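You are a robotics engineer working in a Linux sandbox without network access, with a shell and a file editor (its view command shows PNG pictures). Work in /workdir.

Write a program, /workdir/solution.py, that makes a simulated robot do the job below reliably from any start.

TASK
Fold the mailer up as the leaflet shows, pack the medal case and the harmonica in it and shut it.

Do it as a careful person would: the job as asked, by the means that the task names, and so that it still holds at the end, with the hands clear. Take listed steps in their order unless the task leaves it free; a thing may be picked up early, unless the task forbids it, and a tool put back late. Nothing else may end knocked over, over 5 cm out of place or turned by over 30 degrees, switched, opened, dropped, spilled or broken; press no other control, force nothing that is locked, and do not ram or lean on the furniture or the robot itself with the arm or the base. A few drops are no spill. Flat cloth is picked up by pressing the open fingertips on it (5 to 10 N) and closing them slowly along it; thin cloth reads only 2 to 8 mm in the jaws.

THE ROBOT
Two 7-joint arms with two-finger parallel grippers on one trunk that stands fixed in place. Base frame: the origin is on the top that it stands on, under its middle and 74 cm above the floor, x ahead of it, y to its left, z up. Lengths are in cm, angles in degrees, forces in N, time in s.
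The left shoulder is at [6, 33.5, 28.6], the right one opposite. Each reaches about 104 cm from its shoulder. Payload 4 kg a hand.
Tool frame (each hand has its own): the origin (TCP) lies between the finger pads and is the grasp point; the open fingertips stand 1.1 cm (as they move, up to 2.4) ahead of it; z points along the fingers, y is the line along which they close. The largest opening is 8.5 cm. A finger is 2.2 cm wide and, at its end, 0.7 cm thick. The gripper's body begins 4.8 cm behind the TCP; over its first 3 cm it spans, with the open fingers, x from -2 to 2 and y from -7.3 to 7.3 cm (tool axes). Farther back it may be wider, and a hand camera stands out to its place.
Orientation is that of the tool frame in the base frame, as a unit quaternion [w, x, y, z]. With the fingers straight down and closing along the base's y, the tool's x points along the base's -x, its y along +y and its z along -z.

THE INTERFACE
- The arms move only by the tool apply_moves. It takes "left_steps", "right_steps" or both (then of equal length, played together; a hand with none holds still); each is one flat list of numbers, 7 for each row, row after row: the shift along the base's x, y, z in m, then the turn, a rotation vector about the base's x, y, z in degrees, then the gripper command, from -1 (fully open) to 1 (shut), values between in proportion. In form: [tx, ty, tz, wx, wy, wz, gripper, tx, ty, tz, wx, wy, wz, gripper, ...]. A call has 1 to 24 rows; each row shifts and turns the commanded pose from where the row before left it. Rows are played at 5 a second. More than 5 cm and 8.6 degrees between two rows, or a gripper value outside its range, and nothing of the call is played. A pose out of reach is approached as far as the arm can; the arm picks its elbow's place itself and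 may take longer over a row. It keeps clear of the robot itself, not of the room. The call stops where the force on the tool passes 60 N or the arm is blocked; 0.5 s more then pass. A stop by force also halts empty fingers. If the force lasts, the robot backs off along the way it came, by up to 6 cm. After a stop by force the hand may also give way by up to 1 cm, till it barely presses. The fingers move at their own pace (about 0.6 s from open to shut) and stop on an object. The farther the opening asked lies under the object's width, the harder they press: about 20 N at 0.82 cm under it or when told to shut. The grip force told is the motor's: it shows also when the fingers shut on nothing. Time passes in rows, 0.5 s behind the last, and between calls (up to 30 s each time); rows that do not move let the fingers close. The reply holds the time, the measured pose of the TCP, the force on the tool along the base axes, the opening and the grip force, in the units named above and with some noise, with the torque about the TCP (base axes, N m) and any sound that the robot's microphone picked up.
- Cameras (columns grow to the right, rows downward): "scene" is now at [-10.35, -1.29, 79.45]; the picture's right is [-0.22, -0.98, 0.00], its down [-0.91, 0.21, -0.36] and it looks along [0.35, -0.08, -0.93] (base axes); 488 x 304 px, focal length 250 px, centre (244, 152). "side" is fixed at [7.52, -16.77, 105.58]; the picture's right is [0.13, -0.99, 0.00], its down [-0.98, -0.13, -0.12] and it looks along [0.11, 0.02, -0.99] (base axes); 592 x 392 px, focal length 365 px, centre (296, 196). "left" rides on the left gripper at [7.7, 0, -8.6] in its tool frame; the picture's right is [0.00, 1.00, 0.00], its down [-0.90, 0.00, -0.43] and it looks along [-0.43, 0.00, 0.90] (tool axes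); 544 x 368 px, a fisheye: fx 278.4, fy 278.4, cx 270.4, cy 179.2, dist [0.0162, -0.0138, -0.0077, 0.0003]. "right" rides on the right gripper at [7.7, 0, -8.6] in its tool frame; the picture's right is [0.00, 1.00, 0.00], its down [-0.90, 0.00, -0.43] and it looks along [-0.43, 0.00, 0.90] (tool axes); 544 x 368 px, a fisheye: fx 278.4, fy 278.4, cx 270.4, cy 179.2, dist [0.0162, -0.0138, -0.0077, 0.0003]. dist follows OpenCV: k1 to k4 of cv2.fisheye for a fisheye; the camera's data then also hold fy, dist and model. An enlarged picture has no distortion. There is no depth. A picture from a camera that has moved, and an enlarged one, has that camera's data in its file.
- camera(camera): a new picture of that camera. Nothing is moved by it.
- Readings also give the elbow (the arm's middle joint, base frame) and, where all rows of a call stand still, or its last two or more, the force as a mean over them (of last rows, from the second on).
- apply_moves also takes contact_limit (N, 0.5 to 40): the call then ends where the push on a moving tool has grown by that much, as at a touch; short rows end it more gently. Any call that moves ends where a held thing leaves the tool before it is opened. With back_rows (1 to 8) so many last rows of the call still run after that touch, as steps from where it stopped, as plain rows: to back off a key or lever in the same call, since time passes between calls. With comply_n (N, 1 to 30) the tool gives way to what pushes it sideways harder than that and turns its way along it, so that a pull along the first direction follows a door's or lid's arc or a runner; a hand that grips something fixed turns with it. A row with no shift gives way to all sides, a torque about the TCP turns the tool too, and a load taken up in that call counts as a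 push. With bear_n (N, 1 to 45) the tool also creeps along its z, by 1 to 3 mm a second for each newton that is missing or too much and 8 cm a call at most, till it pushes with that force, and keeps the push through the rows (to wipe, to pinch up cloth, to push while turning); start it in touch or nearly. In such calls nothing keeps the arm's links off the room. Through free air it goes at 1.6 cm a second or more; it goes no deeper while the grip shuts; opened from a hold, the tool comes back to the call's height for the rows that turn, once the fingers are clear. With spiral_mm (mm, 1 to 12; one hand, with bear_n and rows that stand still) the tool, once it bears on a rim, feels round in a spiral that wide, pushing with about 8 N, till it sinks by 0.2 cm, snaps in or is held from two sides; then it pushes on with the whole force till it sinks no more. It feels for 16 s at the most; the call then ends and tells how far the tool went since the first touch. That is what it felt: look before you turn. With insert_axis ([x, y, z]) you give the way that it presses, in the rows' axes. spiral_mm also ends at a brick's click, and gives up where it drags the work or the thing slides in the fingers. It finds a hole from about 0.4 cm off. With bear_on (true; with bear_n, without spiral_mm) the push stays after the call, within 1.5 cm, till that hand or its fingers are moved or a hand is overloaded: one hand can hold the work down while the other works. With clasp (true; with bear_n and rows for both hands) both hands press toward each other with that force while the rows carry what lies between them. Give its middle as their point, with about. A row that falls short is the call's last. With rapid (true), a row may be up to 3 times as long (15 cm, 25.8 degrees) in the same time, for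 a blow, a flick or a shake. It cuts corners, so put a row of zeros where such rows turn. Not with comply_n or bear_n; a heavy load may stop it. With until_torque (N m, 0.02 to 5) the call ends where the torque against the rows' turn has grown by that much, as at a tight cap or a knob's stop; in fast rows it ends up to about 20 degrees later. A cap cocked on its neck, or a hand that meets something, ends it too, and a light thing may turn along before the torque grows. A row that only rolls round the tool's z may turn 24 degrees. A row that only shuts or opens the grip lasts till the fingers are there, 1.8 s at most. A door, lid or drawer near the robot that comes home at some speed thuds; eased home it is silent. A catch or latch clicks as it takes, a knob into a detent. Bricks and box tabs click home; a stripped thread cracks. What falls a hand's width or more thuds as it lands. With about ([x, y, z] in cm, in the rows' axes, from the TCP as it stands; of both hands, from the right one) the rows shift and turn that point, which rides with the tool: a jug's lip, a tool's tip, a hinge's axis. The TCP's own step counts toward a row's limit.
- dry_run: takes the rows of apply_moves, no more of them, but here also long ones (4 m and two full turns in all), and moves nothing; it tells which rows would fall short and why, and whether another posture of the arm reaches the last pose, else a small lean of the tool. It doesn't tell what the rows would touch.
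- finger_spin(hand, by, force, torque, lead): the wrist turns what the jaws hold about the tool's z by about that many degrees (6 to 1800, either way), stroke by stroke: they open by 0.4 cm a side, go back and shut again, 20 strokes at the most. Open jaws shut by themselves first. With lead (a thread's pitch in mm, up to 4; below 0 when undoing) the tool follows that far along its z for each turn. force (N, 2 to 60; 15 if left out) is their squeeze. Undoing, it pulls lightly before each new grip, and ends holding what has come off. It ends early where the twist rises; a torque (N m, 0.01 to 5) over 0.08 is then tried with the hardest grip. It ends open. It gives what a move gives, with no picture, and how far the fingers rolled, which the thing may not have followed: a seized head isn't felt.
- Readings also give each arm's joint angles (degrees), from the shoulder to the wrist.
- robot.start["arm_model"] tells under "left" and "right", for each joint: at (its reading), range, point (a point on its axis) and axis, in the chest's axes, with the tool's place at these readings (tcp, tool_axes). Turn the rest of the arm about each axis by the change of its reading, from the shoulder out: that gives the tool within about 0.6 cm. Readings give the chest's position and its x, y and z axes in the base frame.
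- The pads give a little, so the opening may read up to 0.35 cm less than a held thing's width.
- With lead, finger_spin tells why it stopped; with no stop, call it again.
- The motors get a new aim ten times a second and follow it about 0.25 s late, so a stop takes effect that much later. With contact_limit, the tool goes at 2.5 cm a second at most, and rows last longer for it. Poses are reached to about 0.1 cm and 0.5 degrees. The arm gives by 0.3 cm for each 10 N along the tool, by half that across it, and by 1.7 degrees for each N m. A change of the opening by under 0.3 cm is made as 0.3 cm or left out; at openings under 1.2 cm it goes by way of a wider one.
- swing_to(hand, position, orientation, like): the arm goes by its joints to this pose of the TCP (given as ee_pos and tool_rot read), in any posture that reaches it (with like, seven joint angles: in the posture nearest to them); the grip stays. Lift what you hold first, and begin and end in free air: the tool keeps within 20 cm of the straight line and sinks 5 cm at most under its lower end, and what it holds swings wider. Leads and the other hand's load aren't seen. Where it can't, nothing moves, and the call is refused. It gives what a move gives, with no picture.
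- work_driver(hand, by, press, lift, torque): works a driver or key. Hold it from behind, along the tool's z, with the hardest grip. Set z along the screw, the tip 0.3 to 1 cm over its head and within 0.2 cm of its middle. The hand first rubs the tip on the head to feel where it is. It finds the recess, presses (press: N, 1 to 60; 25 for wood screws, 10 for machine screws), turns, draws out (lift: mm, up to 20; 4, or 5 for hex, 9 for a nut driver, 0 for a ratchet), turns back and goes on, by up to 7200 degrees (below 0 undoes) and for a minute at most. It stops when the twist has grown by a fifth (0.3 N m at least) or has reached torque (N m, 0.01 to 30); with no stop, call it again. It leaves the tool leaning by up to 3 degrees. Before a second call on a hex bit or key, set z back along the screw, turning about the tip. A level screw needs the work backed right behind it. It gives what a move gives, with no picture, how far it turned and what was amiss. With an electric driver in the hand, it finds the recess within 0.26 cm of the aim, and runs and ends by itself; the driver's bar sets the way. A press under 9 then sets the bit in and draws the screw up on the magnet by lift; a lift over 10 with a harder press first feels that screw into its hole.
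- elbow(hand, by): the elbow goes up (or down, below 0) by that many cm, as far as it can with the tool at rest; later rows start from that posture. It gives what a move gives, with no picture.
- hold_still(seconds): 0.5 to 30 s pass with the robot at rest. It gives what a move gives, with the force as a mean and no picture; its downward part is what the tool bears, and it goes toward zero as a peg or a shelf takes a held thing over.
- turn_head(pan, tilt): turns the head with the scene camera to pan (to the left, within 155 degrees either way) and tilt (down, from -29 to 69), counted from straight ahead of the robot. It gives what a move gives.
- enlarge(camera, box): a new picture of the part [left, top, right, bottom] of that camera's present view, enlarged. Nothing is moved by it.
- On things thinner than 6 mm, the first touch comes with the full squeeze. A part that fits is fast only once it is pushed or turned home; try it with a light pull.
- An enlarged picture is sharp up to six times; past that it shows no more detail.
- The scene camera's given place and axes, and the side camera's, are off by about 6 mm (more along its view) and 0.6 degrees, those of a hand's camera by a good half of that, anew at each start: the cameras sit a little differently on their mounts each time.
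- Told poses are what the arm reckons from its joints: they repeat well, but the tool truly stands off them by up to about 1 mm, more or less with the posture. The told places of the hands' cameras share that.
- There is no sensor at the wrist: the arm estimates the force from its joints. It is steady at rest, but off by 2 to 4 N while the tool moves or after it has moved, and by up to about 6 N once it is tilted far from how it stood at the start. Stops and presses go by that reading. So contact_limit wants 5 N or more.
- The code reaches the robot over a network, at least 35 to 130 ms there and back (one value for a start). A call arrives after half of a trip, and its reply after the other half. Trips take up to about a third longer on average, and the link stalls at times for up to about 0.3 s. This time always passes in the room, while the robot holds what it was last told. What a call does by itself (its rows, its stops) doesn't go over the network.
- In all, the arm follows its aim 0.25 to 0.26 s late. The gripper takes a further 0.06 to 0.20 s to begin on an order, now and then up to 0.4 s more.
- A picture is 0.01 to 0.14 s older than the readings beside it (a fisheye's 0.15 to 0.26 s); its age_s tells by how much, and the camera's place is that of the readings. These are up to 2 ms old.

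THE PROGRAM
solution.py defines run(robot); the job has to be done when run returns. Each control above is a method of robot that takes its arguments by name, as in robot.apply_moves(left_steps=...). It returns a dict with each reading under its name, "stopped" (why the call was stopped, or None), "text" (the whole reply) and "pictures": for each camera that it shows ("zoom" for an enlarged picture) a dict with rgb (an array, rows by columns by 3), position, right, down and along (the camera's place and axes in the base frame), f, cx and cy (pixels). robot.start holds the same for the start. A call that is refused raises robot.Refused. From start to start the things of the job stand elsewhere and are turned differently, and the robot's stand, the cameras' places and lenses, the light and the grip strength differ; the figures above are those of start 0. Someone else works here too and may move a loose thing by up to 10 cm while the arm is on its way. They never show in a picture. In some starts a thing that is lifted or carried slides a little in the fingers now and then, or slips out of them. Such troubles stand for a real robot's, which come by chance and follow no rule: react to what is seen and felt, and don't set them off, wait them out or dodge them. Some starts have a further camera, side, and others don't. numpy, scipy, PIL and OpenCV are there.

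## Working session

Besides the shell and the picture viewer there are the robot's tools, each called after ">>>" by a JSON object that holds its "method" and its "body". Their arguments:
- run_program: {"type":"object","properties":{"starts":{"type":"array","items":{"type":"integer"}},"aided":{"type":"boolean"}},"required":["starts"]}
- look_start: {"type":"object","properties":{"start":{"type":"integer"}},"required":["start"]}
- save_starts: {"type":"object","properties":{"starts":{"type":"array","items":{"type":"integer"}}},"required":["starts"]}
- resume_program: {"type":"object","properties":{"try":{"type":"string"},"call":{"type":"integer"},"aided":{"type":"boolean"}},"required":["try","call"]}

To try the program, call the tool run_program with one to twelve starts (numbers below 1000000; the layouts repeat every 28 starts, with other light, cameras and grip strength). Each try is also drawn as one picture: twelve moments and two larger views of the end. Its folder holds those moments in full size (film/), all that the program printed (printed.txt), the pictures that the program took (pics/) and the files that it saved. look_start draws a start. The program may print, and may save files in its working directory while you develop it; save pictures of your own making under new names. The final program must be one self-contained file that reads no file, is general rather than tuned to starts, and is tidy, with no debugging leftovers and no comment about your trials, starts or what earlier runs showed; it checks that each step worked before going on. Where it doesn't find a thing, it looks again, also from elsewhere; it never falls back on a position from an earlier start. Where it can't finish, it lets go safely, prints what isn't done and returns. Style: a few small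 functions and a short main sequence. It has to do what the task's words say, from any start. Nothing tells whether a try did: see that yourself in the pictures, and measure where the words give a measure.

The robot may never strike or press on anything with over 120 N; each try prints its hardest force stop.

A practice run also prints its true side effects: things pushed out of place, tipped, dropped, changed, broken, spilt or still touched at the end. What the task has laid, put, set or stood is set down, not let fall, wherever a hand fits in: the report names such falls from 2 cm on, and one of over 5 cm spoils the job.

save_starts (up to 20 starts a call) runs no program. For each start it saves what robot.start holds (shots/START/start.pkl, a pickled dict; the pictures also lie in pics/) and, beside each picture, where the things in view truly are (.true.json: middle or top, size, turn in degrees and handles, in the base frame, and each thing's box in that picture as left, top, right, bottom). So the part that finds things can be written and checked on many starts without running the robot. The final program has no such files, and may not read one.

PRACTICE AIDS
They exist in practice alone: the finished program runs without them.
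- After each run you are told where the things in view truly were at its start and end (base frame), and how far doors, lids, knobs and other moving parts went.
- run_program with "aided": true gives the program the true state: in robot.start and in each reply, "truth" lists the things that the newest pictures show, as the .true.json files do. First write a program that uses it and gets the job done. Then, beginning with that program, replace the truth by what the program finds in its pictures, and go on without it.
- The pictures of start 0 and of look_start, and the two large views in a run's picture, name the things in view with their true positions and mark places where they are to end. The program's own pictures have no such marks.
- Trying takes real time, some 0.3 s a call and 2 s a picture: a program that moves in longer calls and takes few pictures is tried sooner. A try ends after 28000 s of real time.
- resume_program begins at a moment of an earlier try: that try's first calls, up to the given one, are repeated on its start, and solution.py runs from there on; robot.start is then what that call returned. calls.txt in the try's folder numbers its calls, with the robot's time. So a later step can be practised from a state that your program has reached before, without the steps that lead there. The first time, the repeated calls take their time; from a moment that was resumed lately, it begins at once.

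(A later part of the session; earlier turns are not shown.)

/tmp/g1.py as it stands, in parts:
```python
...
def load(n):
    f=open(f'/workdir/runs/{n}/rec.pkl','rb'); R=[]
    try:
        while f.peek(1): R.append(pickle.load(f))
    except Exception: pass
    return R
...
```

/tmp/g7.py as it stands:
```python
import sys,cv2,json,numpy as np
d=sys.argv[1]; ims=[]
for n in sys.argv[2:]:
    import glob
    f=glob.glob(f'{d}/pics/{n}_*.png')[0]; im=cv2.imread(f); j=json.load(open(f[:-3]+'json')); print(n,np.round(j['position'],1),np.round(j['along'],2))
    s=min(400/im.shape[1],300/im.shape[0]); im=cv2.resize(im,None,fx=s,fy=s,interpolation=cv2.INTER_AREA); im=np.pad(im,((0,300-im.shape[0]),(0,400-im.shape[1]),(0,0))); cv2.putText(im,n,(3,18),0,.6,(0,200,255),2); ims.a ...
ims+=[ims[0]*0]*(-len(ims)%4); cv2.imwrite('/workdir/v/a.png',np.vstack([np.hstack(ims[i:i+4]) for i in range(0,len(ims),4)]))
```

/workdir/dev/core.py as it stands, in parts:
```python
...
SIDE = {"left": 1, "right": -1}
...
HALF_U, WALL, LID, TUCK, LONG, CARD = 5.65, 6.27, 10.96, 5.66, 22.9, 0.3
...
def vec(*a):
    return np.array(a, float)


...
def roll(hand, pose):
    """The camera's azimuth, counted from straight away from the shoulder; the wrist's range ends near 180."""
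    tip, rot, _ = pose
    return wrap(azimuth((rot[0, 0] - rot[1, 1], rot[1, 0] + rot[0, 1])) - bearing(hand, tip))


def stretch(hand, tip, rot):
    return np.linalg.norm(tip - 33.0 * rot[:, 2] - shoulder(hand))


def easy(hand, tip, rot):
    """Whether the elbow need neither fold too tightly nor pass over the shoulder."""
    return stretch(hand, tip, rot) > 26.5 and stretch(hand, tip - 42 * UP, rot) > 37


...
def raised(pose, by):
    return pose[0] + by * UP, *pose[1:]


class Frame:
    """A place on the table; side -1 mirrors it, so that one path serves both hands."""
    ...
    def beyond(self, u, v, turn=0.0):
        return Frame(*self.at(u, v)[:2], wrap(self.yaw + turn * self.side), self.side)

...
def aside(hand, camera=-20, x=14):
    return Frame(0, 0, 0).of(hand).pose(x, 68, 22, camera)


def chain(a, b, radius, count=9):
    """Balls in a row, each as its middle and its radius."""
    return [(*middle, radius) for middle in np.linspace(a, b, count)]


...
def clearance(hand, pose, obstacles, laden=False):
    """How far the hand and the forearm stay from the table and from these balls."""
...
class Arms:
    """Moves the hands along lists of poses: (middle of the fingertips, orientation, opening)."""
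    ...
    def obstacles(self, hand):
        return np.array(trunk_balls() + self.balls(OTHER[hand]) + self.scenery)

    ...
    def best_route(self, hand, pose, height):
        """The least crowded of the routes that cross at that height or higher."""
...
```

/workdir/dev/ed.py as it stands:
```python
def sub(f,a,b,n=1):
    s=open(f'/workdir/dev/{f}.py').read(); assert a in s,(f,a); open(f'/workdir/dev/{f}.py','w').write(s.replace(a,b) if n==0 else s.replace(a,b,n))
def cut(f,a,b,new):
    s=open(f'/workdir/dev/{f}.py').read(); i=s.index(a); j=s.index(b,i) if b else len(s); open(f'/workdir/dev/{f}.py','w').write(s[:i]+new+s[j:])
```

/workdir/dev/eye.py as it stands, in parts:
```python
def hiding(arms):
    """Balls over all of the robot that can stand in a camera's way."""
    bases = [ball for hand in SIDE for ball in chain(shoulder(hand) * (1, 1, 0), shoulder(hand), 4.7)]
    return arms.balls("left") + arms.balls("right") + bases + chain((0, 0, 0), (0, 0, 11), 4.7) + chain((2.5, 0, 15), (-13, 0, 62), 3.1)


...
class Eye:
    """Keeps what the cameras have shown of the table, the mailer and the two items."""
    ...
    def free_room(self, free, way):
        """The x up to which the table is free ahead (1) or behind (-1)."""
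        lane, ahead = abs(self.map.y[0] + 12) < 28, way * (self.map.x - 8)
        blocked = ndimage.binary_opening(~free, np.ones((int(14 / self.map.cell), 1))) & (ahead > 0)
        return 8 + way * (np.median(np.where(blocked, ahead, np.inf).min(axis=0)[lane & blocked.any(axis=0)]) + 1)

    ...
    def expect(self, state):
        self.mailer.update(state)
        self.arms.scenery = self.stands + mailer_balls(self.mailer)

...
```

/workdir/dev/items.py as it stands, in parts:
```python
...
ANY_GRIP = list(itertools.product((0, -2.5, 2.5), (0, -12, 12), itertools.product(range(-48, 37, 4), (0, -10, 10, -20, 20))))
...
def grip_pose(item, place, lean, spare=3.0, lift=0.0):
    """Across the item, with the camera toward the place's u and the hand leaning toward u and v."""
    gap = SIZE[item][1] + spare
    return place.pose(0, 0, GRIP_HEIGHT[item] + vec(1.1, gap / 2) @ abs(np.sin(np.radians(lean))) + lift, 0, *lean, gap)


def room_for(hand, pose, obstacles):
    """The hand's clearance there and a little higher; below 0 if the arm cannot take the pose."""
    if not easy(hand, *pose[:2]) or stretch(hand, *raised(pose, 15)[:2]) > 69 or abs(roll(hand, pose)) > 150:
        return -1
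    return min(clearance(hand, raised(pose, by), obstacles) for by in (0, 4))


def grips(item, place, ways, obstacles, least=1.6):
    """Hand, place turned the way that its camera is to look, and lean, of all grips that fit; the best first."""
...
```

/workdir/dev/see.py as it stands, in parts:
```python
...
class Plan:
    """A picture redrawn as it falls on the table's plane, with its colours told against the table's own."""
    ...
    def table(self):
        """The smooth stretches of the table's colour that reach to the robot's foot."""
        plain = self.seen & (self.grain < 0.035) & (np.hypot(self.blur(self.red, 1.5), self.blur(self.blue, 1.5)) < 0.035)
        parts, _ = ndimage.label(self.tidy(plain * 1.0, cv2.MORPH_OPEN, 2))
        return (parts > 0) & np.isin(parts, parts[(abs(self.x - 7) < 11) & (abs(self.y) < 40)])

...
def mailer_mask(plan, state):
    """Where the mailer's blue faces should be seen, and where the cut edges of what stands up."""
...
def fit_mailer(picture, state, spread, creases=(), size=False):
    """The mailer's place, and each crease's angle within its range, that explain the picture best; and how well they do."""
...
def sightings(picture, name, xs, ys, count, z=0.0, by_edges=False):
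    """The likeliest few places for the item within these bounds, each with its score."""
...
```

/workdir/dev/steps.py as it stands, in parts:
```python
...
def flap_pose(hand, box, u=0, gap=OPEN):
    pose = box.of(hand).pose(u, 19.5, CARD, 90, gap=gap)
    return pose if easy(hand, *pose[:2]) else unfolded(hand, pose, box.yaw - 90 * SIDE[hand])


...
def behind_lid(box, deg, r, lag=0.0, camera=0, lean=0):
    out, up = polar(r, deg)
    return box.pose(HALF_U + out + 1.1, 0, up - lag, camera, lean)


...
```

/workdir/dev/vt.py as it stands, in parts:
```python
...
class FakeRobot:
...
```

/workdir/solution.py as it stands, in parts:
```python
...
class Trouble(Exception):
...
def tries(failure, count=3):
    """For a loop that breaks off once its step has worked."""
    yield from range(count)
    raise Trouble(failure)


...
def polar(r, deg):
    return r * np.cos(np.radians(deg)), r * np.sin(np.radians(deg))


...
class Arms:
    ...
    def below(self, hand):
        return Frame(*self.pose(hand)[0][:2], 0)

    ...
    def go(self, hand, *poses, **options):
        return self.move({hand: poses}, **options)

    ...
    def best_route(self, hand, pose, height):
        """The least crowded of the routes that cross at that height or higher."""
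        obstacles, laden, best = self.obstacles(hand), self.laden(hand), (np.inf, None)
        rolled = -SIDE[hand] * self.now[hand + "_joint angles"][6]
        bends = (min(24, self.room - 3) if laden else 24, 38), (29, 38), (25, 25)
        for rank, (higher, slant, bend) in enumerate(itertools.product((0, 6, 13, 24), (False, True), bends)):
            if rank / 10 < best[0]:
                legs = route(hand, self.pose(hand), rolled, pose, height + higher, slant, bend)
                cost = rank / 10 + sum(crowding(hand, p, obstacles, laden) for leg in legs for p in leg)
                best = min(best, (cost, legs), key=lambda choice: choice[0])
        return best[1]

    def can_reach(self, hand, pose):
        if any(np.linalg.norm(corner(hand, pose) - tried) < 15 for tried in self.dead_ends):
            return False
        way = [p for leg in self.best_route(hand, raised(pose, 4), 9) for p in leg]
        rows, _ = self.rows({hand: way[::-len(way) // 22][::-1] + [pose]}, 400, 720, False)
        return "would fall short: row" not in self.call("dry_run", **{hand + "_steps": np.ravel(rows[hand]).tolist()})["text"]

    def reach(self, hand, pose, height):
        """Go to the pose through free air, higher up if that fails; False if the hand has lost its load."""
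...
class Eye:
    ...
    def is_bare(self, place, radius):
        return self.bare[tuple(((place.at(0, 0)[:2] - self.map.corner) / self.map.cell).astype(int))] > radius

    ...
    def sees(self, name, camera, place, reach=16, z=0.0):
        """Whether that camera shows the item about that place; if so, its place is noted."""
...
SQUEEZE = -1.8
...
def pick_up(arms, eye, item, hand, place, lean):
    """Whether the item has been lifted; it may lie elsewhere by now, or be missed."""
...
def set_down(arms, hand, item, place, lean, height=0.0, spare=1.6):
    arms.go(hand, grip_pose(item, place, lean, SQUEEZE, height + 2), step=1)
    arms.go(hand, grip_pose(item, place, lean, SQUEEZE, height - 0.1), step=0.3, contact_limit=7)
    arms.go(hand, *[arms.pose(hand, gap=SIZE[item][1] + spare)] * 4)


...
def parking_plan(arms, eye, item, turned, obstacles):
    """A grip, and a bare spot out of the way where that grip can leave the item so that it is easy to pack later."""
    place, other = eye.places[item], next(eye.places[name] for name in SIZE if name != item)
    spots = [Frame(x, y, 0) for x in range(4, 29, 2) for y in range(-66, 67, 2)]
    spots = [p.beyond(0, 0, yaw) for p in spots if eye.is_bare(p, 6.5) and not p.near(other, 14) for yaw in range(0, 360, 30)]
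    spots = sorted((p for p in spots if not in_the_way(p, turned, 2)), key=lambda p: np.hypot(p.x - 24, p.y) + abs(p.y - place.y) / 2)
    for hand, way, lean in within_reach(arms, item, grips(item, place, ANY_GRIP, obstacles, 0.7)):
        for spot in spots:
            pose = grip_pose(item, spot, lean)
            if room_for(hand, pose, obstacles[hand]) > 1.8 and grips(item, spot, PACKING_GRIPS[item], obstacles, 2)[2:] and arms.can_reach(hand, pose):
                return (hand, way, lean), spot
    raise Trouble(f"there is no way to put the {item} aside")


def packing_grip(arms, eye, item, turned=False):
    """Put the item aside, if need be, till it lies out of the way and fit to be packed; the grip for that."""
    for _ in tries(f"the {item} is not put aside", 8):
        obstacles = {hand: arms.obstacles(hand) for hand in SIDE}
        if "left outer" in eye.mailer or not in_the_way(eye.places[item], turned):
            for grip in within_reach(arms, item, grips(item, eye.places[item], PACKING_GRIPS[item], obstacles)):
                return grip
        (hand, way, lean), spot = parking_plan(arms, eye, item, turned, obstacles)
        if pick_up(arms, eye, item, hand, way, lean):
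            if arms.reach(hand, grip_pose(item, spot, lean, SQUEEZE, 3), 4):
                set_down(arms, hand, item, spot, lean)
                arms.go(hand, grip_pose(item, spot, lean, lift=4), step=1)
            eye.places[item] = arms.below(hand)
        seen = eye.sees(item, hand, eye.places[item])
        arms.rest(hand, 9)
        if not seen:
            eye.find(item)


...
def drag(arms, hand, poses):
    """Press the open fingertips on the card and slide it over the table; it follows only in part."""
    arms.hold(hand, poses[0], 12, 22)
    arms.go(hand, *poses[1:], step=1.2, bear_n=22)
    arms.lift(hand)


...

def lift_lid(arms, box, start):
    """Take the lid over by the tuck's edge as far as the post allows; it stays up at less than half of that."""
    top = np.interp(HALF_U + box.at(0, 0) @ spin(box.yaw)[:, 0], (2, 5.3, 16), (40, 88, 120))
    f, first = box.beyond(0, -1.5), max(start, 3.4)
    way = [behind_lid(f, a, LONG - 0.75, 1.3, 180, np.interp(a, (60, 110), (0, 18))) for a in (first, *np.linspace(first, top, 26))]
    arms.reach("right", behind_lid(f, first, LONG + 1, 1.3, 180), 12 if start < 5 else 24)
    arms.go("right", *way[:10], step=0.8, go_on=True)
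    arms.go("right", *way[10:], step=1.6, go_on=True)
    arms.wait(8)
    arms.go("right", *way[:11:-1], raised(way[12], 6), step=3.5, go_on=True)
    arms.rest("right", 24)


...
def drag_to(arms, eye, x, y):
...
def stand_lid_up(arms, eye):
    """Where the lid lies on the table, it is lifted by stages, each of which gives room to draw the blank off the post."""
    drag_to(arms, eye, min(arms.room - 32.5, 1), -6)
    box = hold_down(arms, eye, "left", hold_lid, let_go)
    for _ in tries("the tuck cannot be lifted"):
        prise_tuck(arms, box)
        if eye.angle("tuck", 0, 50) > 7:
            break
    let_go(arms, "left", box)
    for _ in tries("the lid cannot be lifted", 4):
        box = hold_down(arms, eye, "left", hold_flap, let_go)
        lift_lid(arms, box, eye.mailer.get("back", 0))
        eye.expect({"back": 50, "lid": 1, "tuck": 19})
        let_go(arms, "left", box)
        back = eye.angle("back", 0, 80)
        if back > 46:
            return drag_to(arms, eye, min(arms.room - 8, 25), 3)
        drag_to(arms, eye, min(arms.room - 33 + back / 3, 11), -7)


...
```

View /workdir/runs/133_start1021/film.png

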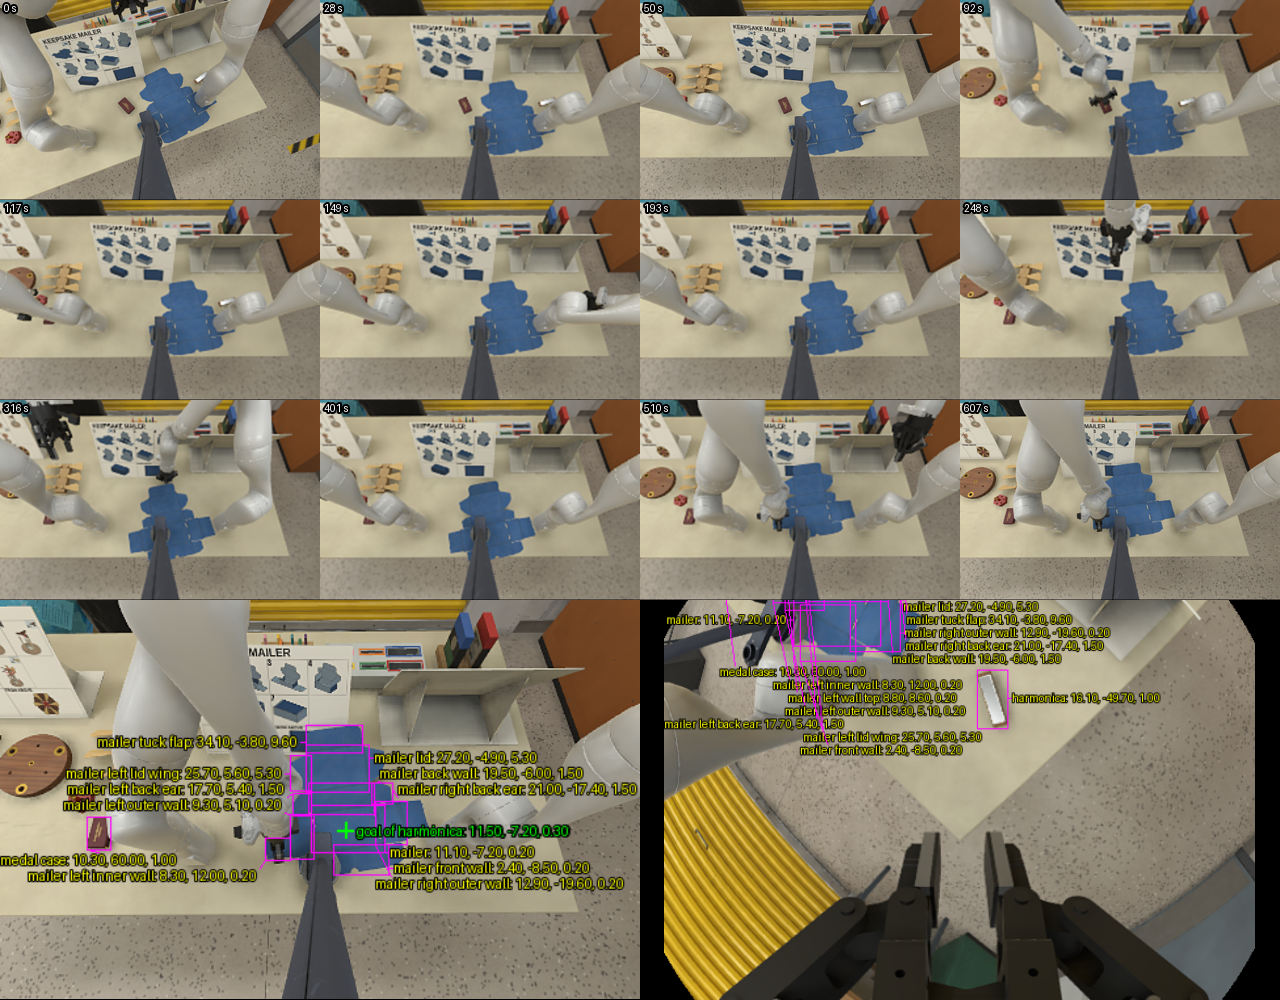

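```bash
cd /workdir; python3 /tmp/g7.py runs/133_start1021 164 170 187 188 201 202 219 220 225 242 243 244; cat runs/133_start1021/pics/187_zoom.json | head -c 900; ls runs/133_start1021 runs/133_start1021/film; cat /tmp/p.py
```

```text
164 [-10.2  -0.   79.4] [ 0.36 -0.   -0.93]
170 [-10.2  -0.   79.4] [ 0.36 -0.   -0.93]
187 [-10.2  -0.   79.4] [ 0.36 -0.   -0.93]
188 [-10.2  -0.   79.4] [ 0.36 -0.   -0.93]
201 [-10.2  -0.   79.4] [ 0.36 -0.   -0.93]
202 [-10.2  -0.   79.4] [ 0.36 -0.   -0.93]
219 [-10.2  -0.   79.4] [ 0.36 -0.   -0.93]
220 [-10.2  -0.   79.4] [ 0.36 -0.   -0.93]
225 [-10.2  -0.   79.4] [ 0.36 -0.   -0.93]
242 [-10.2  -0.   79.4] [ 0.36 -0.   -0.93]
243 [-10.2  -0.   79.4] [ 0.36 -0.   -0.93]
244 [-10.2  -0.   79.4] [ 0.36 -0.   -0.93]
{"position": [-10.21, -0.01, 79.44], "right": [-0.0023, -1.0, 0.0], "down": [-0.9326, 0.0022, -0.3609], "along": [0.3609, -0.0008, -0.9326], "f": 470.5, "cx": 204.4, "cy": 72.9, "age_s": 0.025}runs/133_start1021:
calls.txt
film
film.png
pics
printed.txt
solution.py

runs/133_start1021/film:
00_0s.png
01_28s.png
02_50s.png
03_92s.png
04_117s.png
05_149s.png
06_193s.png
07_248s.png
08_316s.png
09_401s.png
10_510s.png
11_607s.png
import sys,pickle,numpy as np
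d,a,b=sys.argv[1],int(sys.argv[2]),int(sys.argv[3])
f=open(f'/workdir/runs/{d}/paths.pkl','rb'); L=[]
while f.peek(1): L.append(pickle.load(f))
np.set_printoptions(precision=2,suppress=True)
for i,(n,paths,now,st,k,stack) in enumerate(L):
    if a<=n<=b:
        nxt=L[i+1][2] if i+1<len(L) else None
        print(n,stack[-3:],*[f"{h[0]} aim{p[-1][0]} g{p[-1][2]:.1f} off{(nxt[h][0]-p[-1][0]) if nxt else ''}" for h,p in paths.items()])
```

View /workdir/v/a.png

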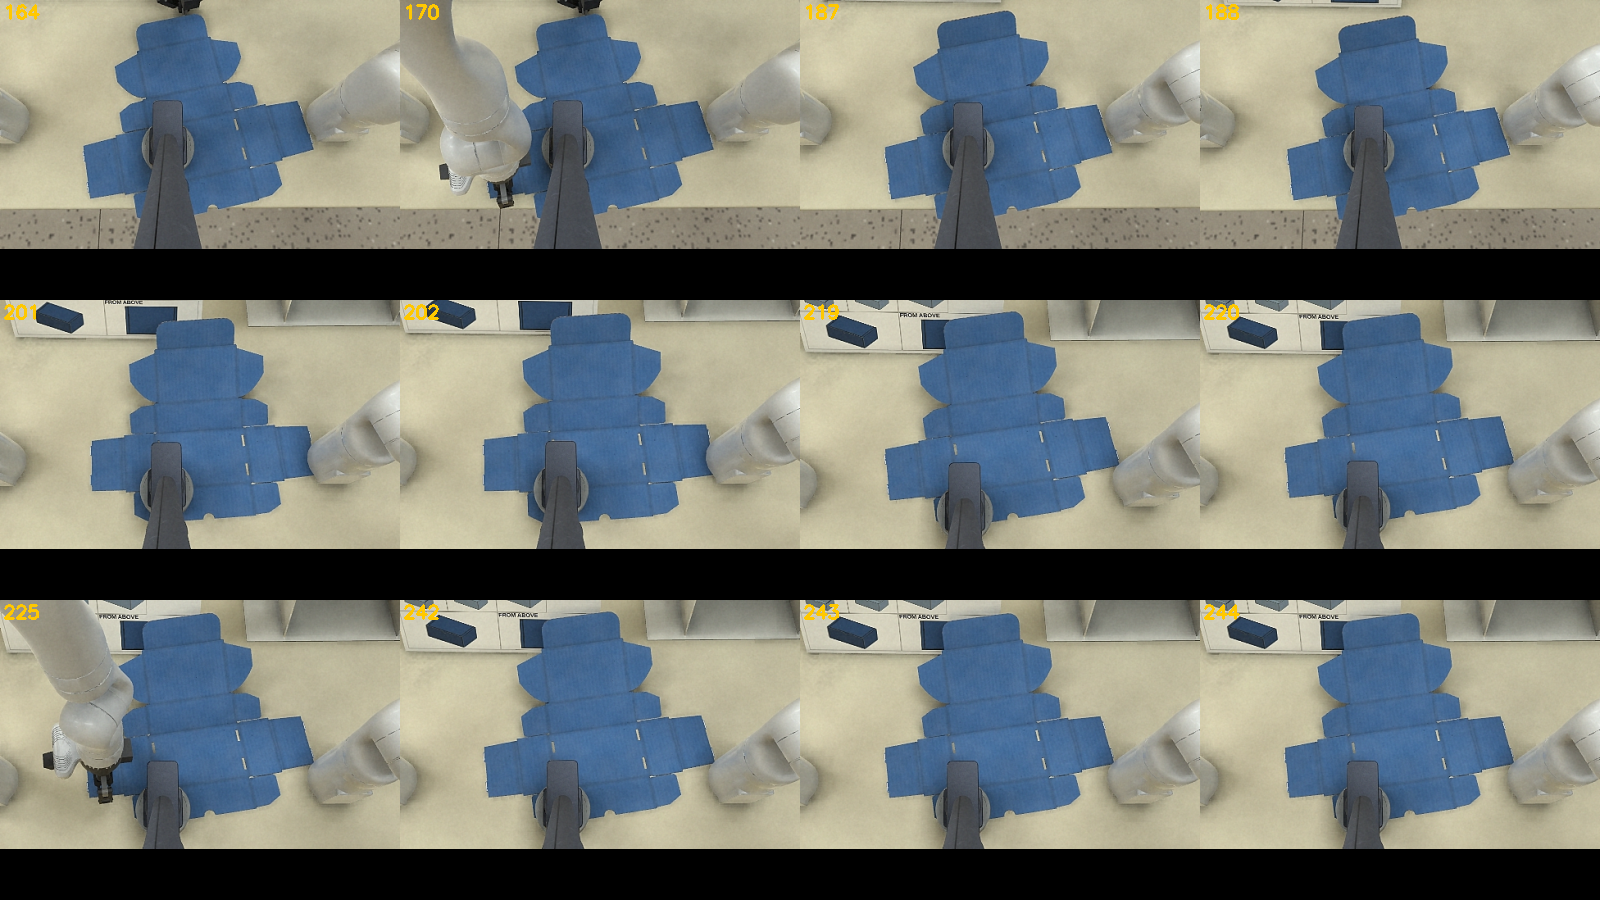

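```bash
cd /workdir; cat /tmp/g1.py | head -30; cat > /tmp/h1.py <<'E'
exec(open('/workdir/dev/vt.py').read())
exec(open('/workdir/dev/steps.py').read())
import json,glob
r=[r for r in load('129_start186') if r['n']==383][0]
def P(n,run='133_start1021'):
    f=glob.glob(f'/workdir/runs/{run}/pics/{n}_*.png')[0]; j=json.load(open(f[:-3]+'json'))
    p={k:np.array(v) if isinstance(v,list) else v for k,v in j.items()}; p['rgb']=cv2.imread(f)[...,::-1].copy(); p['robot']=hiding(Arms(FakeRobot(r['now'])))
    return p
if __name__=='__main__':
    s,m=fit_mailer(P(157),dict(x=0,y=-7,yaw=10,size=1),30,size=True); print('flat',s,m)
    s,m=fit_mailer(P(164),dict(x=0,y=-7,yaw=10,size=1),30,size=True); print('flat',s,m)
    for n,x in(187,0),(201,6),(219,11),(242,11):
      for size in 1,1.008,.992:
        s,m=fit_mailer(P(n),dict(x=x,y=-7,yaw=8,size=size,back=50,lid=1,tuck=19),30,{'back':(0,80),'lid':(-8,11)}); print(n,size,{k:round(float(v),1) for k,v in s.items()},round(m,2))
E
time python3 /tmp/h1.py; grep -h "lift_lid\|back=" runs/12[0-9]_*/log.txt runs/12[0-9]_*/printed.txt 2>/dev/null | grep -h "stand_lid_up\|lift_lid" | cut -c1-200 | head -40
```

```text
exec(open('/workdir/dev/vt.py').read())
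import pickle
def load(n):
    f=open(f'/workdir/runs/{n}/rec.pkl','rb'); R=[]
    try:
        while f.peek(1): R.append(pickle.load(f))
    except Exception: pass
    return R
if __name__=='__main__':
  ims=[]
  for r in load('129_start179'):
    if 'mailer' in r and r['n']>=514:
        p=pic(r); s,m=fit_mailer(p,r['mailer'],30,{k:r['mailer'][k]+vec(-9,10) for k in('front','back','lid')})
        P=Plan(p,*window(p['position'],r['mailer'],4),0.1); mk=mailer_mask(P,r['mailer'])[...,0]
        print(r['n'],r['tag'][-3:],{k:round(s[k],1) for k in('x','y','yaw','front','back','lid')},round(m,2),'vis',(mk*P.seen).sum()/mk.sum())
        if len(ims)<6: ims+=[cv2.resize(p['rgb'][...,::-1],(400,300)),cv2.resize(overlay(P,s),(400,300))]
  show(ims,4)
#169 t359 EYE! stand_lid_up x1 (1.5,-6.5,7.8) err(0.16,-0.22,-0.2) back=40/39
#219 t502 EYE stand_lid_up x1 (11.0,-7.3,3.3) err(0.10,-0.15,0.3) back=56/57
#147 t318 EYE! stand_lid_up x1 (1.5,-6.4,9.0) err(0.34,0.22,0.0) back=43/39
#198 t458 EYE stand_lid_up x1 (11.0,-7.4,4.7) err(0.15,0.15,-0.3) back=56/57
#155 t341 EYE stand_lid_up x1 (1.3,-6.5,11.4) err(0.17,0.00,0.4) back=41/38
#204 t480 EYE stand_lid_up x1 (10.9,-7.5,9.3) err(0.06,-0.01,0.3) back=57/56
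#141 t318 EYE! stand_lid_up x1 (1.2,-6.5,9.1) err(0.32,-0.11,0.1) back=40/38
#191 t458 EYE stand_lid_up x1 (11.1,-7.4,4.5) err(0.19,-0.03,-0.5) back=57/57
#130 t310 EYE stand_lid_up x1 (1.9,-6.8,11.7) err(0.26,0.03,-0.3) back=42/39
#181 t454 EYE stand_lid_up x1 (11.0,-7.4,6.5) err(0.21,0.02,-0.5) back=58/57
#160 t356 EYE! stand_lid_up x1 (1.6,-6.5,-10.1) err(0.28,0.04,-0.1) back=45/43
#212 t497 EYE stand_lid_up x3 (10.9,-7.3,-13.9) err(-0.02,0.03,0.1) lid=32/5 back=103/105
#147 t333 EYE! stand_lid_up x1 (1.6,-6.3,9.6) err(0.45,0.13,-0.4) back=44/39
#157 t356 EYE! stand_lid_up x1 (1.2,-6.5,13.3) err(0.35,-0.11,0.3) back=39/38
#207 t502 EYE stand_lid_up x1 (11.0,-7.3,9.5) err(0.15,-0.13,0.5) back=55/56
#140 t312 EYE! stand_lid_up x1 (1.5,-6.8,9.1) err(0.38,0.09,-0.9) back=39/38
#190 t454 EYE stand_lid_up x1 (11.0,-7.4,7.5) err(0.19,0.05,-0.5) back=54/57
#149 t329 EYE stand_lid_up x1 (1.4,-6.3,9.7) err(0.21,-0.03,-0.3) back=41/39
#199 t469 EYE stand_lid_up x1 (10.9,-7.4,5.1) err(0.19,0.04,0.1) back=57/57
#143 t323 EYE! stand_lid_up x1 (1.2,-6.8,8.8) err(0.31,-0.08,-0.2) back=39/38
#193 t463 EYE stand_lid_up x1 (11.1,-7.4,6.4) err(0.06,-0.04,0.4) back=55/57Traceback (most recent call last):
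  File "/tmp/h1.py", line 4, in <module>
    r=[r for r in load('129_start186') if r['n']==383][0]
                  ^^^^
NameError: name 'load' is not defined. Did you mean: 'float'?

real	0m1.120s
user	0m0.981s
sys	0m0.205s
```

```bash
cd /workdir; sed -i "1s|.*|exec(open('/tmp/g1.py').read().split('if __name__')[0])|" /tmp/h1.py; time python3 /tmp/h1.py; grep -H "^room" runs/12[0-9]_*/log.txt runs/12[0-9]_*/printed.txt 2>/dev/null | cut -c1-100 | awk '{print $1,$2}' | tr '\n' ' '
```

```text
flat {'x': 1.036, 'y': -6.272, 'yaw': np.float64(11.74), 'size': 1.0094} 0.53913754
flat {'x': 1.086, 'y': -6.272, 'yaw': np.float64(11.74), 'size': 1.0163} 0.971046
187 1 {'x': 1.0, 'y': -6.2, 'yaw': 11.1, 'size': 1.0, 'back': 36.6, 'lid': -3.9, 'tuck': 19.0} 0.99
187 1.008 {'x': 0.9, 'y': -6.2, 'yaw': 11.4, 'size': 1.0, 'back': 34.7, 'lid': 0.2, 'tuck': 19.0} 0.98
187 0.992 {'x': 1.1, 'y': -6.2, 'yaw': 11.0, 'size': 1.0, 'back': 35.9, 'lid': -5.1, 'tuck': 19.0} 0.99
201 1 {'x': 7.7, 'y': -7.5, 'yaw': 3.9, 'size': 1.0, 'back': 35.4, 'lid': -5.1, 'tuck': 19.0} 0.99
201 1.008 {'x': 7.6, 'y': -7.5, 'yaw': 4.0, 'size': 1.0, 'back': 33.8, 'lid': -3.1, 'tuck': 19.0} 0.98
201 0.992 {'x': 7.8, 'y': -7.4, 'yaw': 3.9, 'size': 1.0, 'back': 37.0, 'lid': -7.3, 'tuck': 19.0} 0.99
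219 1 {'x': 11.9, 'y': -7.3, 'yaw': 8.6, 'size': 1.0, 'back': 35.0, 'lid': -5.3, 'tuck': 19.0} 0.99
219 1.008 {'x': 11.8, 'y': -7.4, 'yaw': 8.6, 'size': 1.0, 'back': 34.0, 'lid': -5.8, 'tuck': 19.0} 0.98
219 0.992 {'x': 12.1, 'y': -7.3, 'yaw': 8.7, 'size': 1.0, 'back': 38.6, 'lid': -8.9, 'tuck': 19.0} 0.99
242 1 {'x': 11.9, 'y': -7.3, 'yaw': 8.8, 'size': 1.0, 'back': 34.3, 'lid': -6.8, 'tuck': 19.0} 0.98
242 1.008 {'x': 11.8, 'y': -7.4, 'yaw': 8.6, 'size': 1.0, 'back': 31.1, 'lid': -5.5, 'tuck': 19.0} 0.98
242 0.992 {'x': 12.1, 'y': -7.3, 'yaw': 8.8, 'size': 1.0, 'back': 34.3, 'lid': -4.6, 'tuck': 19.0} 0.99
runs/120_start100/log.txt:room 37.0 runs/120_start102/log.txt:room 36.5 runs/120_start105/log.txt:room 37.0 runs/120_start107/log.txt:room 36.5 runs/120_start108/log.txt:room 37.5 runs/120_start109/log.txt:room 29.0 runs/120_start110/log.txt:room 35.5 runs/120_start115/log.txt:room 36.0 runs/120_start123/log.txt:room 42.0 runs/120_start125/log.txt:room 34.5 runs/120_start98/log.txt:room 37.0 runs/120_start99/log.txt:room 31.0 runs/129_start142/log.txt:room 38.0 runs/129_start148/log.txt:room 35.5 runs/129_start149/log.txt:room 42.5 runs/129_start151/log.txt:room 42.5 runs/129_start152/log.txt:room 36.5 runs/129_start153/log.txt:room 35.5 runs/129_start154/log.txt:room 37.0 runs/129_start158/log.txt:room 37.0 runs/129_start160/log.txt:room 36.5 runs/129_start179/log.txt:room 43.0 runs/129_start182/log.txt:room 37.0 runs/129_start186/log.txt:room 36.5 
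real	0m58.007s
user	0m56.420s
sys	0m1.564s
```

```bash
cd /workdir; cat > /tmp/h2.py <<'E'
exec(open('/tmp/h1.py').read().split('if __name__==')[0])
class Sim(Arms):
    def __init__(s): super().__init__(FakeRobot(r['now'])); s.P={h:aside(h) for h in SIDE}; s.held=False
    def pose(s,h,shift=(0,0,0),gap=None): return s.P[h][0]+shift,*s.P[h][1:]
    def laden(s,h): return s.held
np.set_printoptions(precision=1,suppress=True)
for room,back,start in (35.5,35,35),(35.5,31,31),(35.5,26,26),(35.5,40,40),(35.5,35,29),(35.5,40,34),(35.5,22,22):
    a=Sim(); a.room=room; e=Eye(a); x=room+1; e.stands=[ball for z in range(2, 27, 3) for ball in chain((x, -70, z), (x, 50, z), 1, 41)]
    box=Frame(11.1,-7.2,8); e.expect(dict(x=box.x,y=box.y,yaw=8,back=back,lid=-4,tuck=19))
    a.P['left']=flap_pose('left',box); a.now={**a.now,'left_elbow':vec(15,30,68),'right_joint angles':[0]*6+[roll('right',a.P['right'])]}
    f=box.beyond(0,-1.5); goal=behind_lid(f,start,LONG+1,1.3,180)
    legs=a.best_route('right',goal,24); ob=a.obstacles('right')
    print(back,start,goal[0],'roll',round(roll('right',goal)),[(round(max(p[0][2] for p in l)),round(max(stretch('right',*p[:2]) for p in l)),round(min(clearance('right',p,ob) for p in l),1),l[-1][0]) for l in legs])
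E
python3 /tmp/h2.py
```

```text
35 35 [37.4 -5.  12.4] roll 146 [(30, 50, np.float64(7.3), array([ 24. , -38. ,  30.3])), (30, 55, np.float64(-3.4), array([37.4, -5. , 12.4]))]
31 31 [38.3 -4.9 11. ] roll 146 [(30, 50, np.float64(7.3), array([ 24. , -38. ,  30.3])), (30, 55, np.float64(-2.6), array([38.3, -4.9, 11. ]))]
26 26 [39.3 -4.8  9.2] roll 147 [(37, 56, np.float64(12.6), array([ 24. , -38. ,  37.3])), (37, 60, np.float64(-2.4), array([39.3, -4.8,  9.2]))]
40 40 [36.1 -5.2 14.1] roll 145 [(30, 50, np.float64(7.2), array([ 24. , -38. ,  30.3])), (30, 54, np.float64(-3.2), array([36.1, -5.2, 14.1]))]
35 29 [38.7 -4.8 10.3] roll 147 [(30, 50, np.float64(7.3), array([ 24. , -38. ,  30.3])), (30, 55, np.float64(-2.6), array([38.7, -4.8, 10.3]))]
40 34 [37.6 -5.  12.1] roll 146 [(30, 50, np.float64(7.3), array([ 24. , -38. ,  30.3])), (30, 55, np.float64(-3.3), array([37.6, -5. , 12.1]))]
22 22 [39.9 -4.7  7.7] roll 148 [(30, 50, np.float64(7.3), array([ 24. , -38. ,  30.3])), (30, 56, np.float64(-1.8), array([39.9, -4.7,  7.7]))]
```

```bash
cd /workdir; python3 /tmp/g7.py runs/133_start1025 $(ls runs/133_start1025/pics | grep png | tail -4 | cut -c1-3); cat > /tmp/h3.py <<'E'
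exec(open('/tmp/h2.py').read().split('for room,back')[0])
a=Sim(); a.room=36; e=Eye(a); x=37; e.stands=[ball for z in range(2, 27, 3) for ball in chain((x, -70, z), (x, 50, z), 1, 41)]
e.expect(dict(x=22.7,y=4.8,yaw=-155))
ob={h:a.obstacles(h) for h in SIDE}
p=Frame(1.3,-30.7,18); item='medal case'
R=[]
for hand,turn,along,skew,lu,lv in itertools.product(SIDE,(0,180),(0,-2.5,2.5,-3.5,3.5),(0,-12,12),range(-64,65,8),(0,-10,10,-20,20,-30,30)):
    t=p.beyond(along,0,turn+skew); pose=grip_pose(item,t,(lu,lv))
    R.append((min(clearance(hand,raised(pose,b),ob[hand]) for b in(0,4)),hand,turn,along,skew,lu,lv,bool(easy(hand,*pose[:2])),round(stretch(hand,*pose[:2])),round(stretch(hand,*raised(pose,15)[:2])),round(roll(hand,pose))))
R.sort(reverse=True)
for h in SIDE:
    for q in [q for q in R if q[1]==h][:6]: print(q)
    print('easy')
    for q in [q for q in R if q[1]==h and q[7] and q[9]<69 and abs(q[10])<150][:6]: print(q)
E
python3 /tmp/h3.py
```

```text
024 [-10.2   0.   79.4] [ 0.36  0.   -0.93]
025 [-10.2   0.   79.4] [ 0.36  0.   -0.93]
036 [ 10.7 -23.6  17.4] [-0.24 -0.07 -0.97]
038 [ 10.7 -23.6  17.4] [-0.24 -0.07 -0.97]
(np.float64(2.7827870062185767), 'left', 0, -3.5, -12, -56, 30, True, 66, 65, 103)
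(np.float64(2.4580587685400985), 'left', 0, -3.5, -12, -56, 20, True, 69, 69, 103)
(np.float64(2.4214388812449084), 'left', 0, -2.5, -12, -56, 20, True, 68, 68, 102)
(np.float64(2.2864759986771546), 'left', 0, -3.5, 0, -48, 30, True, 69, 69, 115)
(np.float64(2.2342295657132993), 'left', 0, -2.5, -12, -56, 30, True, 65, 64, 102)
(np.float64(2.141845956959859), 'left', 0, -3.5, 0, -56, 30, True, 71, 71, 115)
easy
(np.float64(2.7827870062185767), 'left', 0, -3.5, -12, -56, 30, True, 66, 65, 103)
(np.float64(2.4214388812449084), 'left', 0, -2.5, -12, -56, 20, True, 68, 68, 102)
(np.float64(2.2342295657132993), 'left', 0, -2.5, -12, -56, 30, True, 65, 64, 102)
(np.float64(2.0338751068742362), 'left', 0, -2.5, -12, -64, 30, True, 67, 66, 102)
(np.float64(2.0338751068742362), 'left', 0, -3.5, -12, -64, 30, True, 68, 67, 103)
(np.float64(1.92604517001066), 'left', 180, -2.5, 0, 48, -30, True, 68, 68, -66)
(np.float64(4.163209344325849), 'right', 0, -3.5, -12, -48, 20, True, 35, 35, -162)
(np.float64(3.9142710190547065), 'right', 0, -3.5, -12, -40, 30, True, 33, 35, -162)
(np.float64(3.8483413284805623), 'right', 0, -3.5, -12, -48, 10, True, 33, 35, -162)
(np.float64(3.8368329986946685), 'right', 0, -3.5, -12, -40, 20, True, 31, 34, -162)
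(np.float64(3.8368329986946668), 'right', 180, -3.5, -12, 40, -20, True, 31, 34, 18)
(np.float64(3.8313660720544136), 'right', 180, -3.5, -12, 40, -30, True, 33, 35, 18)
easy
(np.float64(3.8368329986946668), 'right', 180, -3.5, -12, 40, -20, True, 31, 34, 18)
(np.float64(3.8313660720544136), 'right', 180, -3.5, -12, 40, -30, True, 33, 35, 18)
(np.float64(3.589903599165498), 'right', 180, -3.5, -12, 40, -10, True, 30, 33, 18)
(np.float64(3.533442701521593), 'right', 180, -3.5, -12, 32, -30, True, 31, 33, 18)
(np.float64(3.4874898572725437), 'right', 180, -3.5, -12, 32, -20, True, 28, 32, 18)
(np.float64(3.3005226198271282), 'right', 180, -3.5, 0, 40, -30, True, 34, 35, 30)
```

View /workdir/v/a.png

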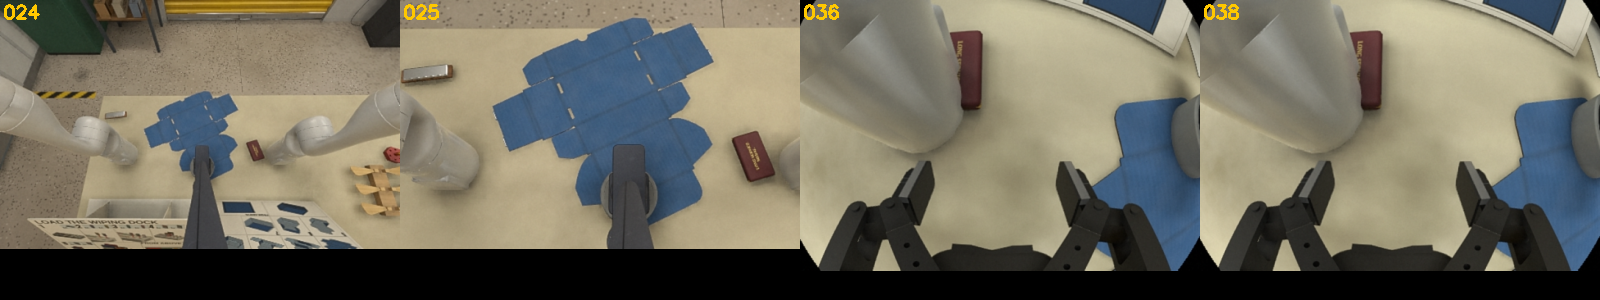

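```bash
cd /workdir; cat > /tmp/h4.py <<'E'
exec(open('/tmp/h2.py').read().split('for room,back')[0])
run='133_start1025'
import os
names=sorted(f[:3] for f in os.listdir(f'/workdir/runs/{run}/pics') if f.endswith('png')); print(sorted(f for f in os.listdir(f'/workdir/runs/{run}/pics') if f.endswith('png')))
w=P('024',run); plan=Plan(w,(-40,70),(-80,80),.5); a=Sim(); e=Eye(a); e.map=plan
e.mailer=dict(x=22.7,y=4.8,yaw=-155,size=1)
free=plan.table()|plan.hidden|(mailer_mask(plan,e.mailer)[...,0]>.5); print([e.free_room(free,k) for k in(1,-1)])
for n in '036','038':
    print([(round(f.x,1),round(f.y,1),round(f.yaw),round(m,2)) for be in(False,True) for f,m in sightings(P(n,run),'medal case',(-9,23),(-39,-7),1,0,be)])
WIDE=list(itertools.product((0,-2.5,2.5,-3.5,3.5),(0,-12,12),itertools.product(range(-48,37,4),(0,-10,10,-20,20,-30,30))))
p=Frame(1.3,-30.7,18); item='medal case'
for x in -13,-16,-19,-22:
    e.stands=[ball for z in range(2, 27, 3) for ball in chain((x, -70, z), (x, 50, z), 1, 41)]; e.expect({}); ob={h:a.obstacles(h) for h in SIDE}
    for ways in ANY_GRIP,WIDE:
        g=grips(item,p,ways,ob,-.9); g=sorted(((round(room_for(h,grip_pose(item,t,l),ob[h]),1),h,round(t.x,1),round(t.yaw),l) for h,t,l in g),reverse=True); print(x,len(g),g[:2])
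E
time python3 /tmp/h4.py
```

```text
['000_left.png', '000_right.png', '000_scene.png', '000_side.png', '007_scene.png', '011_left.png', '015_right.png', '019_left.png', '023_right.png', '024_scene.png', '025_zoom.png', '036_right.png', '038_right.png']
[np.float64(37.5), np.float64(-13.0)]
[(1.9, -30.3, 19, np.float32(0.32)), (11.6, -16.8, 2, np.float32(0.25))]
[(1.9, -30.3, 19, np.float32(0.32)), (11.6, -16.8, 2, np.float32(0.25))]
-13 0 []
-13 6 [(np.float64(-0.5), 'left', -2.0, 6, (12, 30)), (np.float64(-0.5), 'left', -2.0, -174, (-12, -30))]
-16 0 []
-16 9 [(np.float64(0.1), 'right', -2.0, -150, (36, 30)), (np.float64(-0.2), 'right', -2.0, 30, (-36, -30))]
-19 1 [(np.float64(-0.3), 'right', -1.1, 30, (-40, -20))]
-19 16 [(np.float64(0.8), 'right', -2.0, 30, (-40, -30)), (np.float64(0.7), 'right', -2.0, -150, (36, 30))]
-22 3 [(np.float64(0.1), 'right', -1.1, 30, (-44, -20)), (np.float64(-0.1), 'right', -1.1, 30, (-40, -20))]
-22 47 [(np.float64(1.6), 'right', -2.0, -162, (36, 30)), (np.float64(1.5), 'right', -1.1, -174, (24, -30))]
real	0m28.925s
user	0m28.867s
sys	0m0.200s
```

```bash
cd /workdir; cat > /tmp/e1.py <<'E'
exec(open('/workdir/dev/ed.py').read())
sub('main','''    for _ in tries("the lid cannot be lifted", 4):
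''','''    start = 0
    for attempt in tries("the lid cannot be lifted", 4):
''')
sub('main','lift_lid(arms, box, eye.mailer.get("back", 0))','lift_lid(arms, box, start)')
sub('main','''        drag_to(arms, eye, min(arms.room - 33 + back / 3, 11), -7)''','''        start = max(back - 7 - 4 * attempt, 0)
        drag_to(arms, eye, min(arms.room - 32.5 + start / 4.5, 11), -7)''')
sub('core','height + higher, slant, bend)','min(height + higher, 39), slant, bend)')
sub('items','''                return (hand, way, lean), spot
    raise Trouble(f"there is no way to put the {item} aside")
''','''                return hand, way, lean, spot


def park(arms, eye, item, hand, way, lean, spot):
    if pick_up(arms, eye, item, hand, way, lean):
        if arms.reach(hand, grip_pose(item, spot, lean, SQUEEZE, 3), 4):
            set_down(arms, hand, item, spot, lean)
            arms.go(hand, grip_pose(item, spot, lean, lift=4), step=1)
        eye.places[item] = arms.below(hand)
    return hand


def draw_out(arms, eye, item, obstacles):
    """Where no grip fits, press the shut fingers on the item and slide it to where most grips do."""
    place = eye.places[item]
    around = [place.beyond(*polar(10, deg)) for deg in range(0, 360, 30)]
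    goal = max(around, key=lambda p: (eye.is_bare(p, 3), len(grips(item, p, ANY_GRIP[::17], obstacles))))
    merits = {}
    for hand, along, camera, *lean in itertools.product(SIDE, (0, -3, 3), range(0, 360, 45), *[range(-36, 37, 12)] * 2):
        room = min(room_for(hand, p.pose(along, 0, 2.2, camera, *lean), obstacles[hand]) for p in (place, goal))
        if room > 0.3:
            merits[hand, along, 0, 2.2, camera, *lean] = min(room, 2) - np.hypot(*lean) / 60 - abs(along) / 10
    for hand, *touch in sorted(merits, key=merits.get, reverse=True)[:30]:
        if arms.can_reach(hand, place.pose(*touch)):
            drag(arms, hand, [place.pose(*touch), goal.pose(*touch)])
            eye.places[item] = goal
            return hand
    raise Trouble(f"there is no way to put the {item} aside")
''')
cut('items','''        (hand, way, lean), spot = parking_plan''','''        seen = eye.sees(item, hand, eye.places[item])''','''        plan = parking_plan(arms, eye, item, turned, obstacles)
        hand = park(arms, eye, item, *plan) if plan else draw_out(arms, eye, item, obstacles)
''')
E
cat dev/ed.py; cp -r dev /tmp/dev_v2; python3 /tmp/e1.py; python3 --version; dev/final; diff dev/final_v2.py solution.py | head -120
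```

```text
def sub(f,a,b,n=1):
    s=open(f'/workdir/dev/{f}.py').read(); assert a in s,(f,a); open(f'/workdir/dev/{f}.py','w').write(s.replace(a,b) if n==0 else s.replace(a,b,n))
def cut(f,a,b,new):
    s=open(f'/workdir/dev/{f}.py').read(); i=s.index(a); j=s.index(b,i) if b else len(s); open(f'/workdir/dev/{f}.py','w').write(s[:i]+new+s[j:])
Python 3.13.15
297c297
<                 legs = route(hand, self.pose(hand), rolled, pose, height + higher, slant, bend)
---
>                 legs = route(hand, self.pose(hand), rolled, pose, min(height + higher, 39), slant, bend)
840c840,866
<                 return (hand, way, lean), spot
---
>                 return hand, way, lean, spot
> 
> 
> def park(arms, eye, item, hand, way, lean, spot):
>     if pick_up(arms, eye, item, hand, way, lean):
>         if arms.reach(hand, grip_pose(item, spot, lean, SQUEEZE, 3), 4):
>             set_down(arms, hand, item, spot, lean)
>             arms.go(hand, grip_pose(item, spot, lean, lift=4), step=1)
>         eye.places[item] = arms.below(hand)
>     return hand
> 
> 
> def draw_out(arms, eye, item, obstacles):
>     """Where no grip fits, press the shut fingers on the item and slide it to where most grips do."""
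>     place = eye.places[item]
>     around = [place.beyond(*polar(10, deg)) for deg in range(0, 360, 30)]
>     goal = max(around, key=lambda p: (eye.is_bare(p, 3), len(grips(item, p, ANY_GRIP[::17], obstacles))))
>     merits = {}
>     for hand, along, camera, *lean in itertools.product(SIDE, (0, -3, 3), range(0, 360, 45), *[range(-36, 37, 12)] * 2):
>         room = min(room_for(hand, p.pose(along, 0, 2.2, camera, *lean), obstacles[hand]) for p in (place, goal))
>         if room > 0.3:
>             merits[hand, along, 0, 2.2, camera, *lean] = min(room, 2) - np.hypot(*lean) / 60 - abs(along) / 10
>     for hand, *touch in sorted(merits, key=merits.get, reverse=True)[:30]:
>         if arms.can_reach(hand, place.pose(*touch)):
>             drag(arms, hand, [place.pose(*touch), goal.pose(*touch)])
>             eye.places[item] = goal
>             return hand
851,856c877,878
<         (hand, way, lean), spot = parking_plan(arms, eye, item, turned, obstacles)
<         if pick_up(arms, eye, item, hand, way, lean):
<             if arms.reach(hand, grip_pose(item, spot, lean, SQUEEZE, 3), 4):
<                 set_down(arms, hand, item, spot, lean)
<                 arms.go(hand, grip_pose(item, spot, lean, lift=4), step=1)
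<             eye.places[item] = arms.below(hand)
---
>         plan = parking_plan(arms, eye, item, turned, obstacles)
>         hand = park(arms, eye, item, *plan) if plan else draw_out(arms, eye, item, obstacles)
1299c1321,1322
<     for _ in tries("the lid cannot be lifted", 4):
---
>     start = 0
>     for attempt in tries("the lid cannot be lifted", 4):
1301c1324
<         lift_lid(arms, box, eye.mailer.get("back", 0))
---
>         lift_lid(arms, box, start)
1307c1330,1331
<         drag_to(arms, eye, min(arms.room - 33 + back / 3, 11), -7)
---
>         start = max(back - 7 - 4 * attempt, 0)
>         drag_to(arms, eye, min(arms.room - 32.5 + start / 4.5, 11), -7)
```

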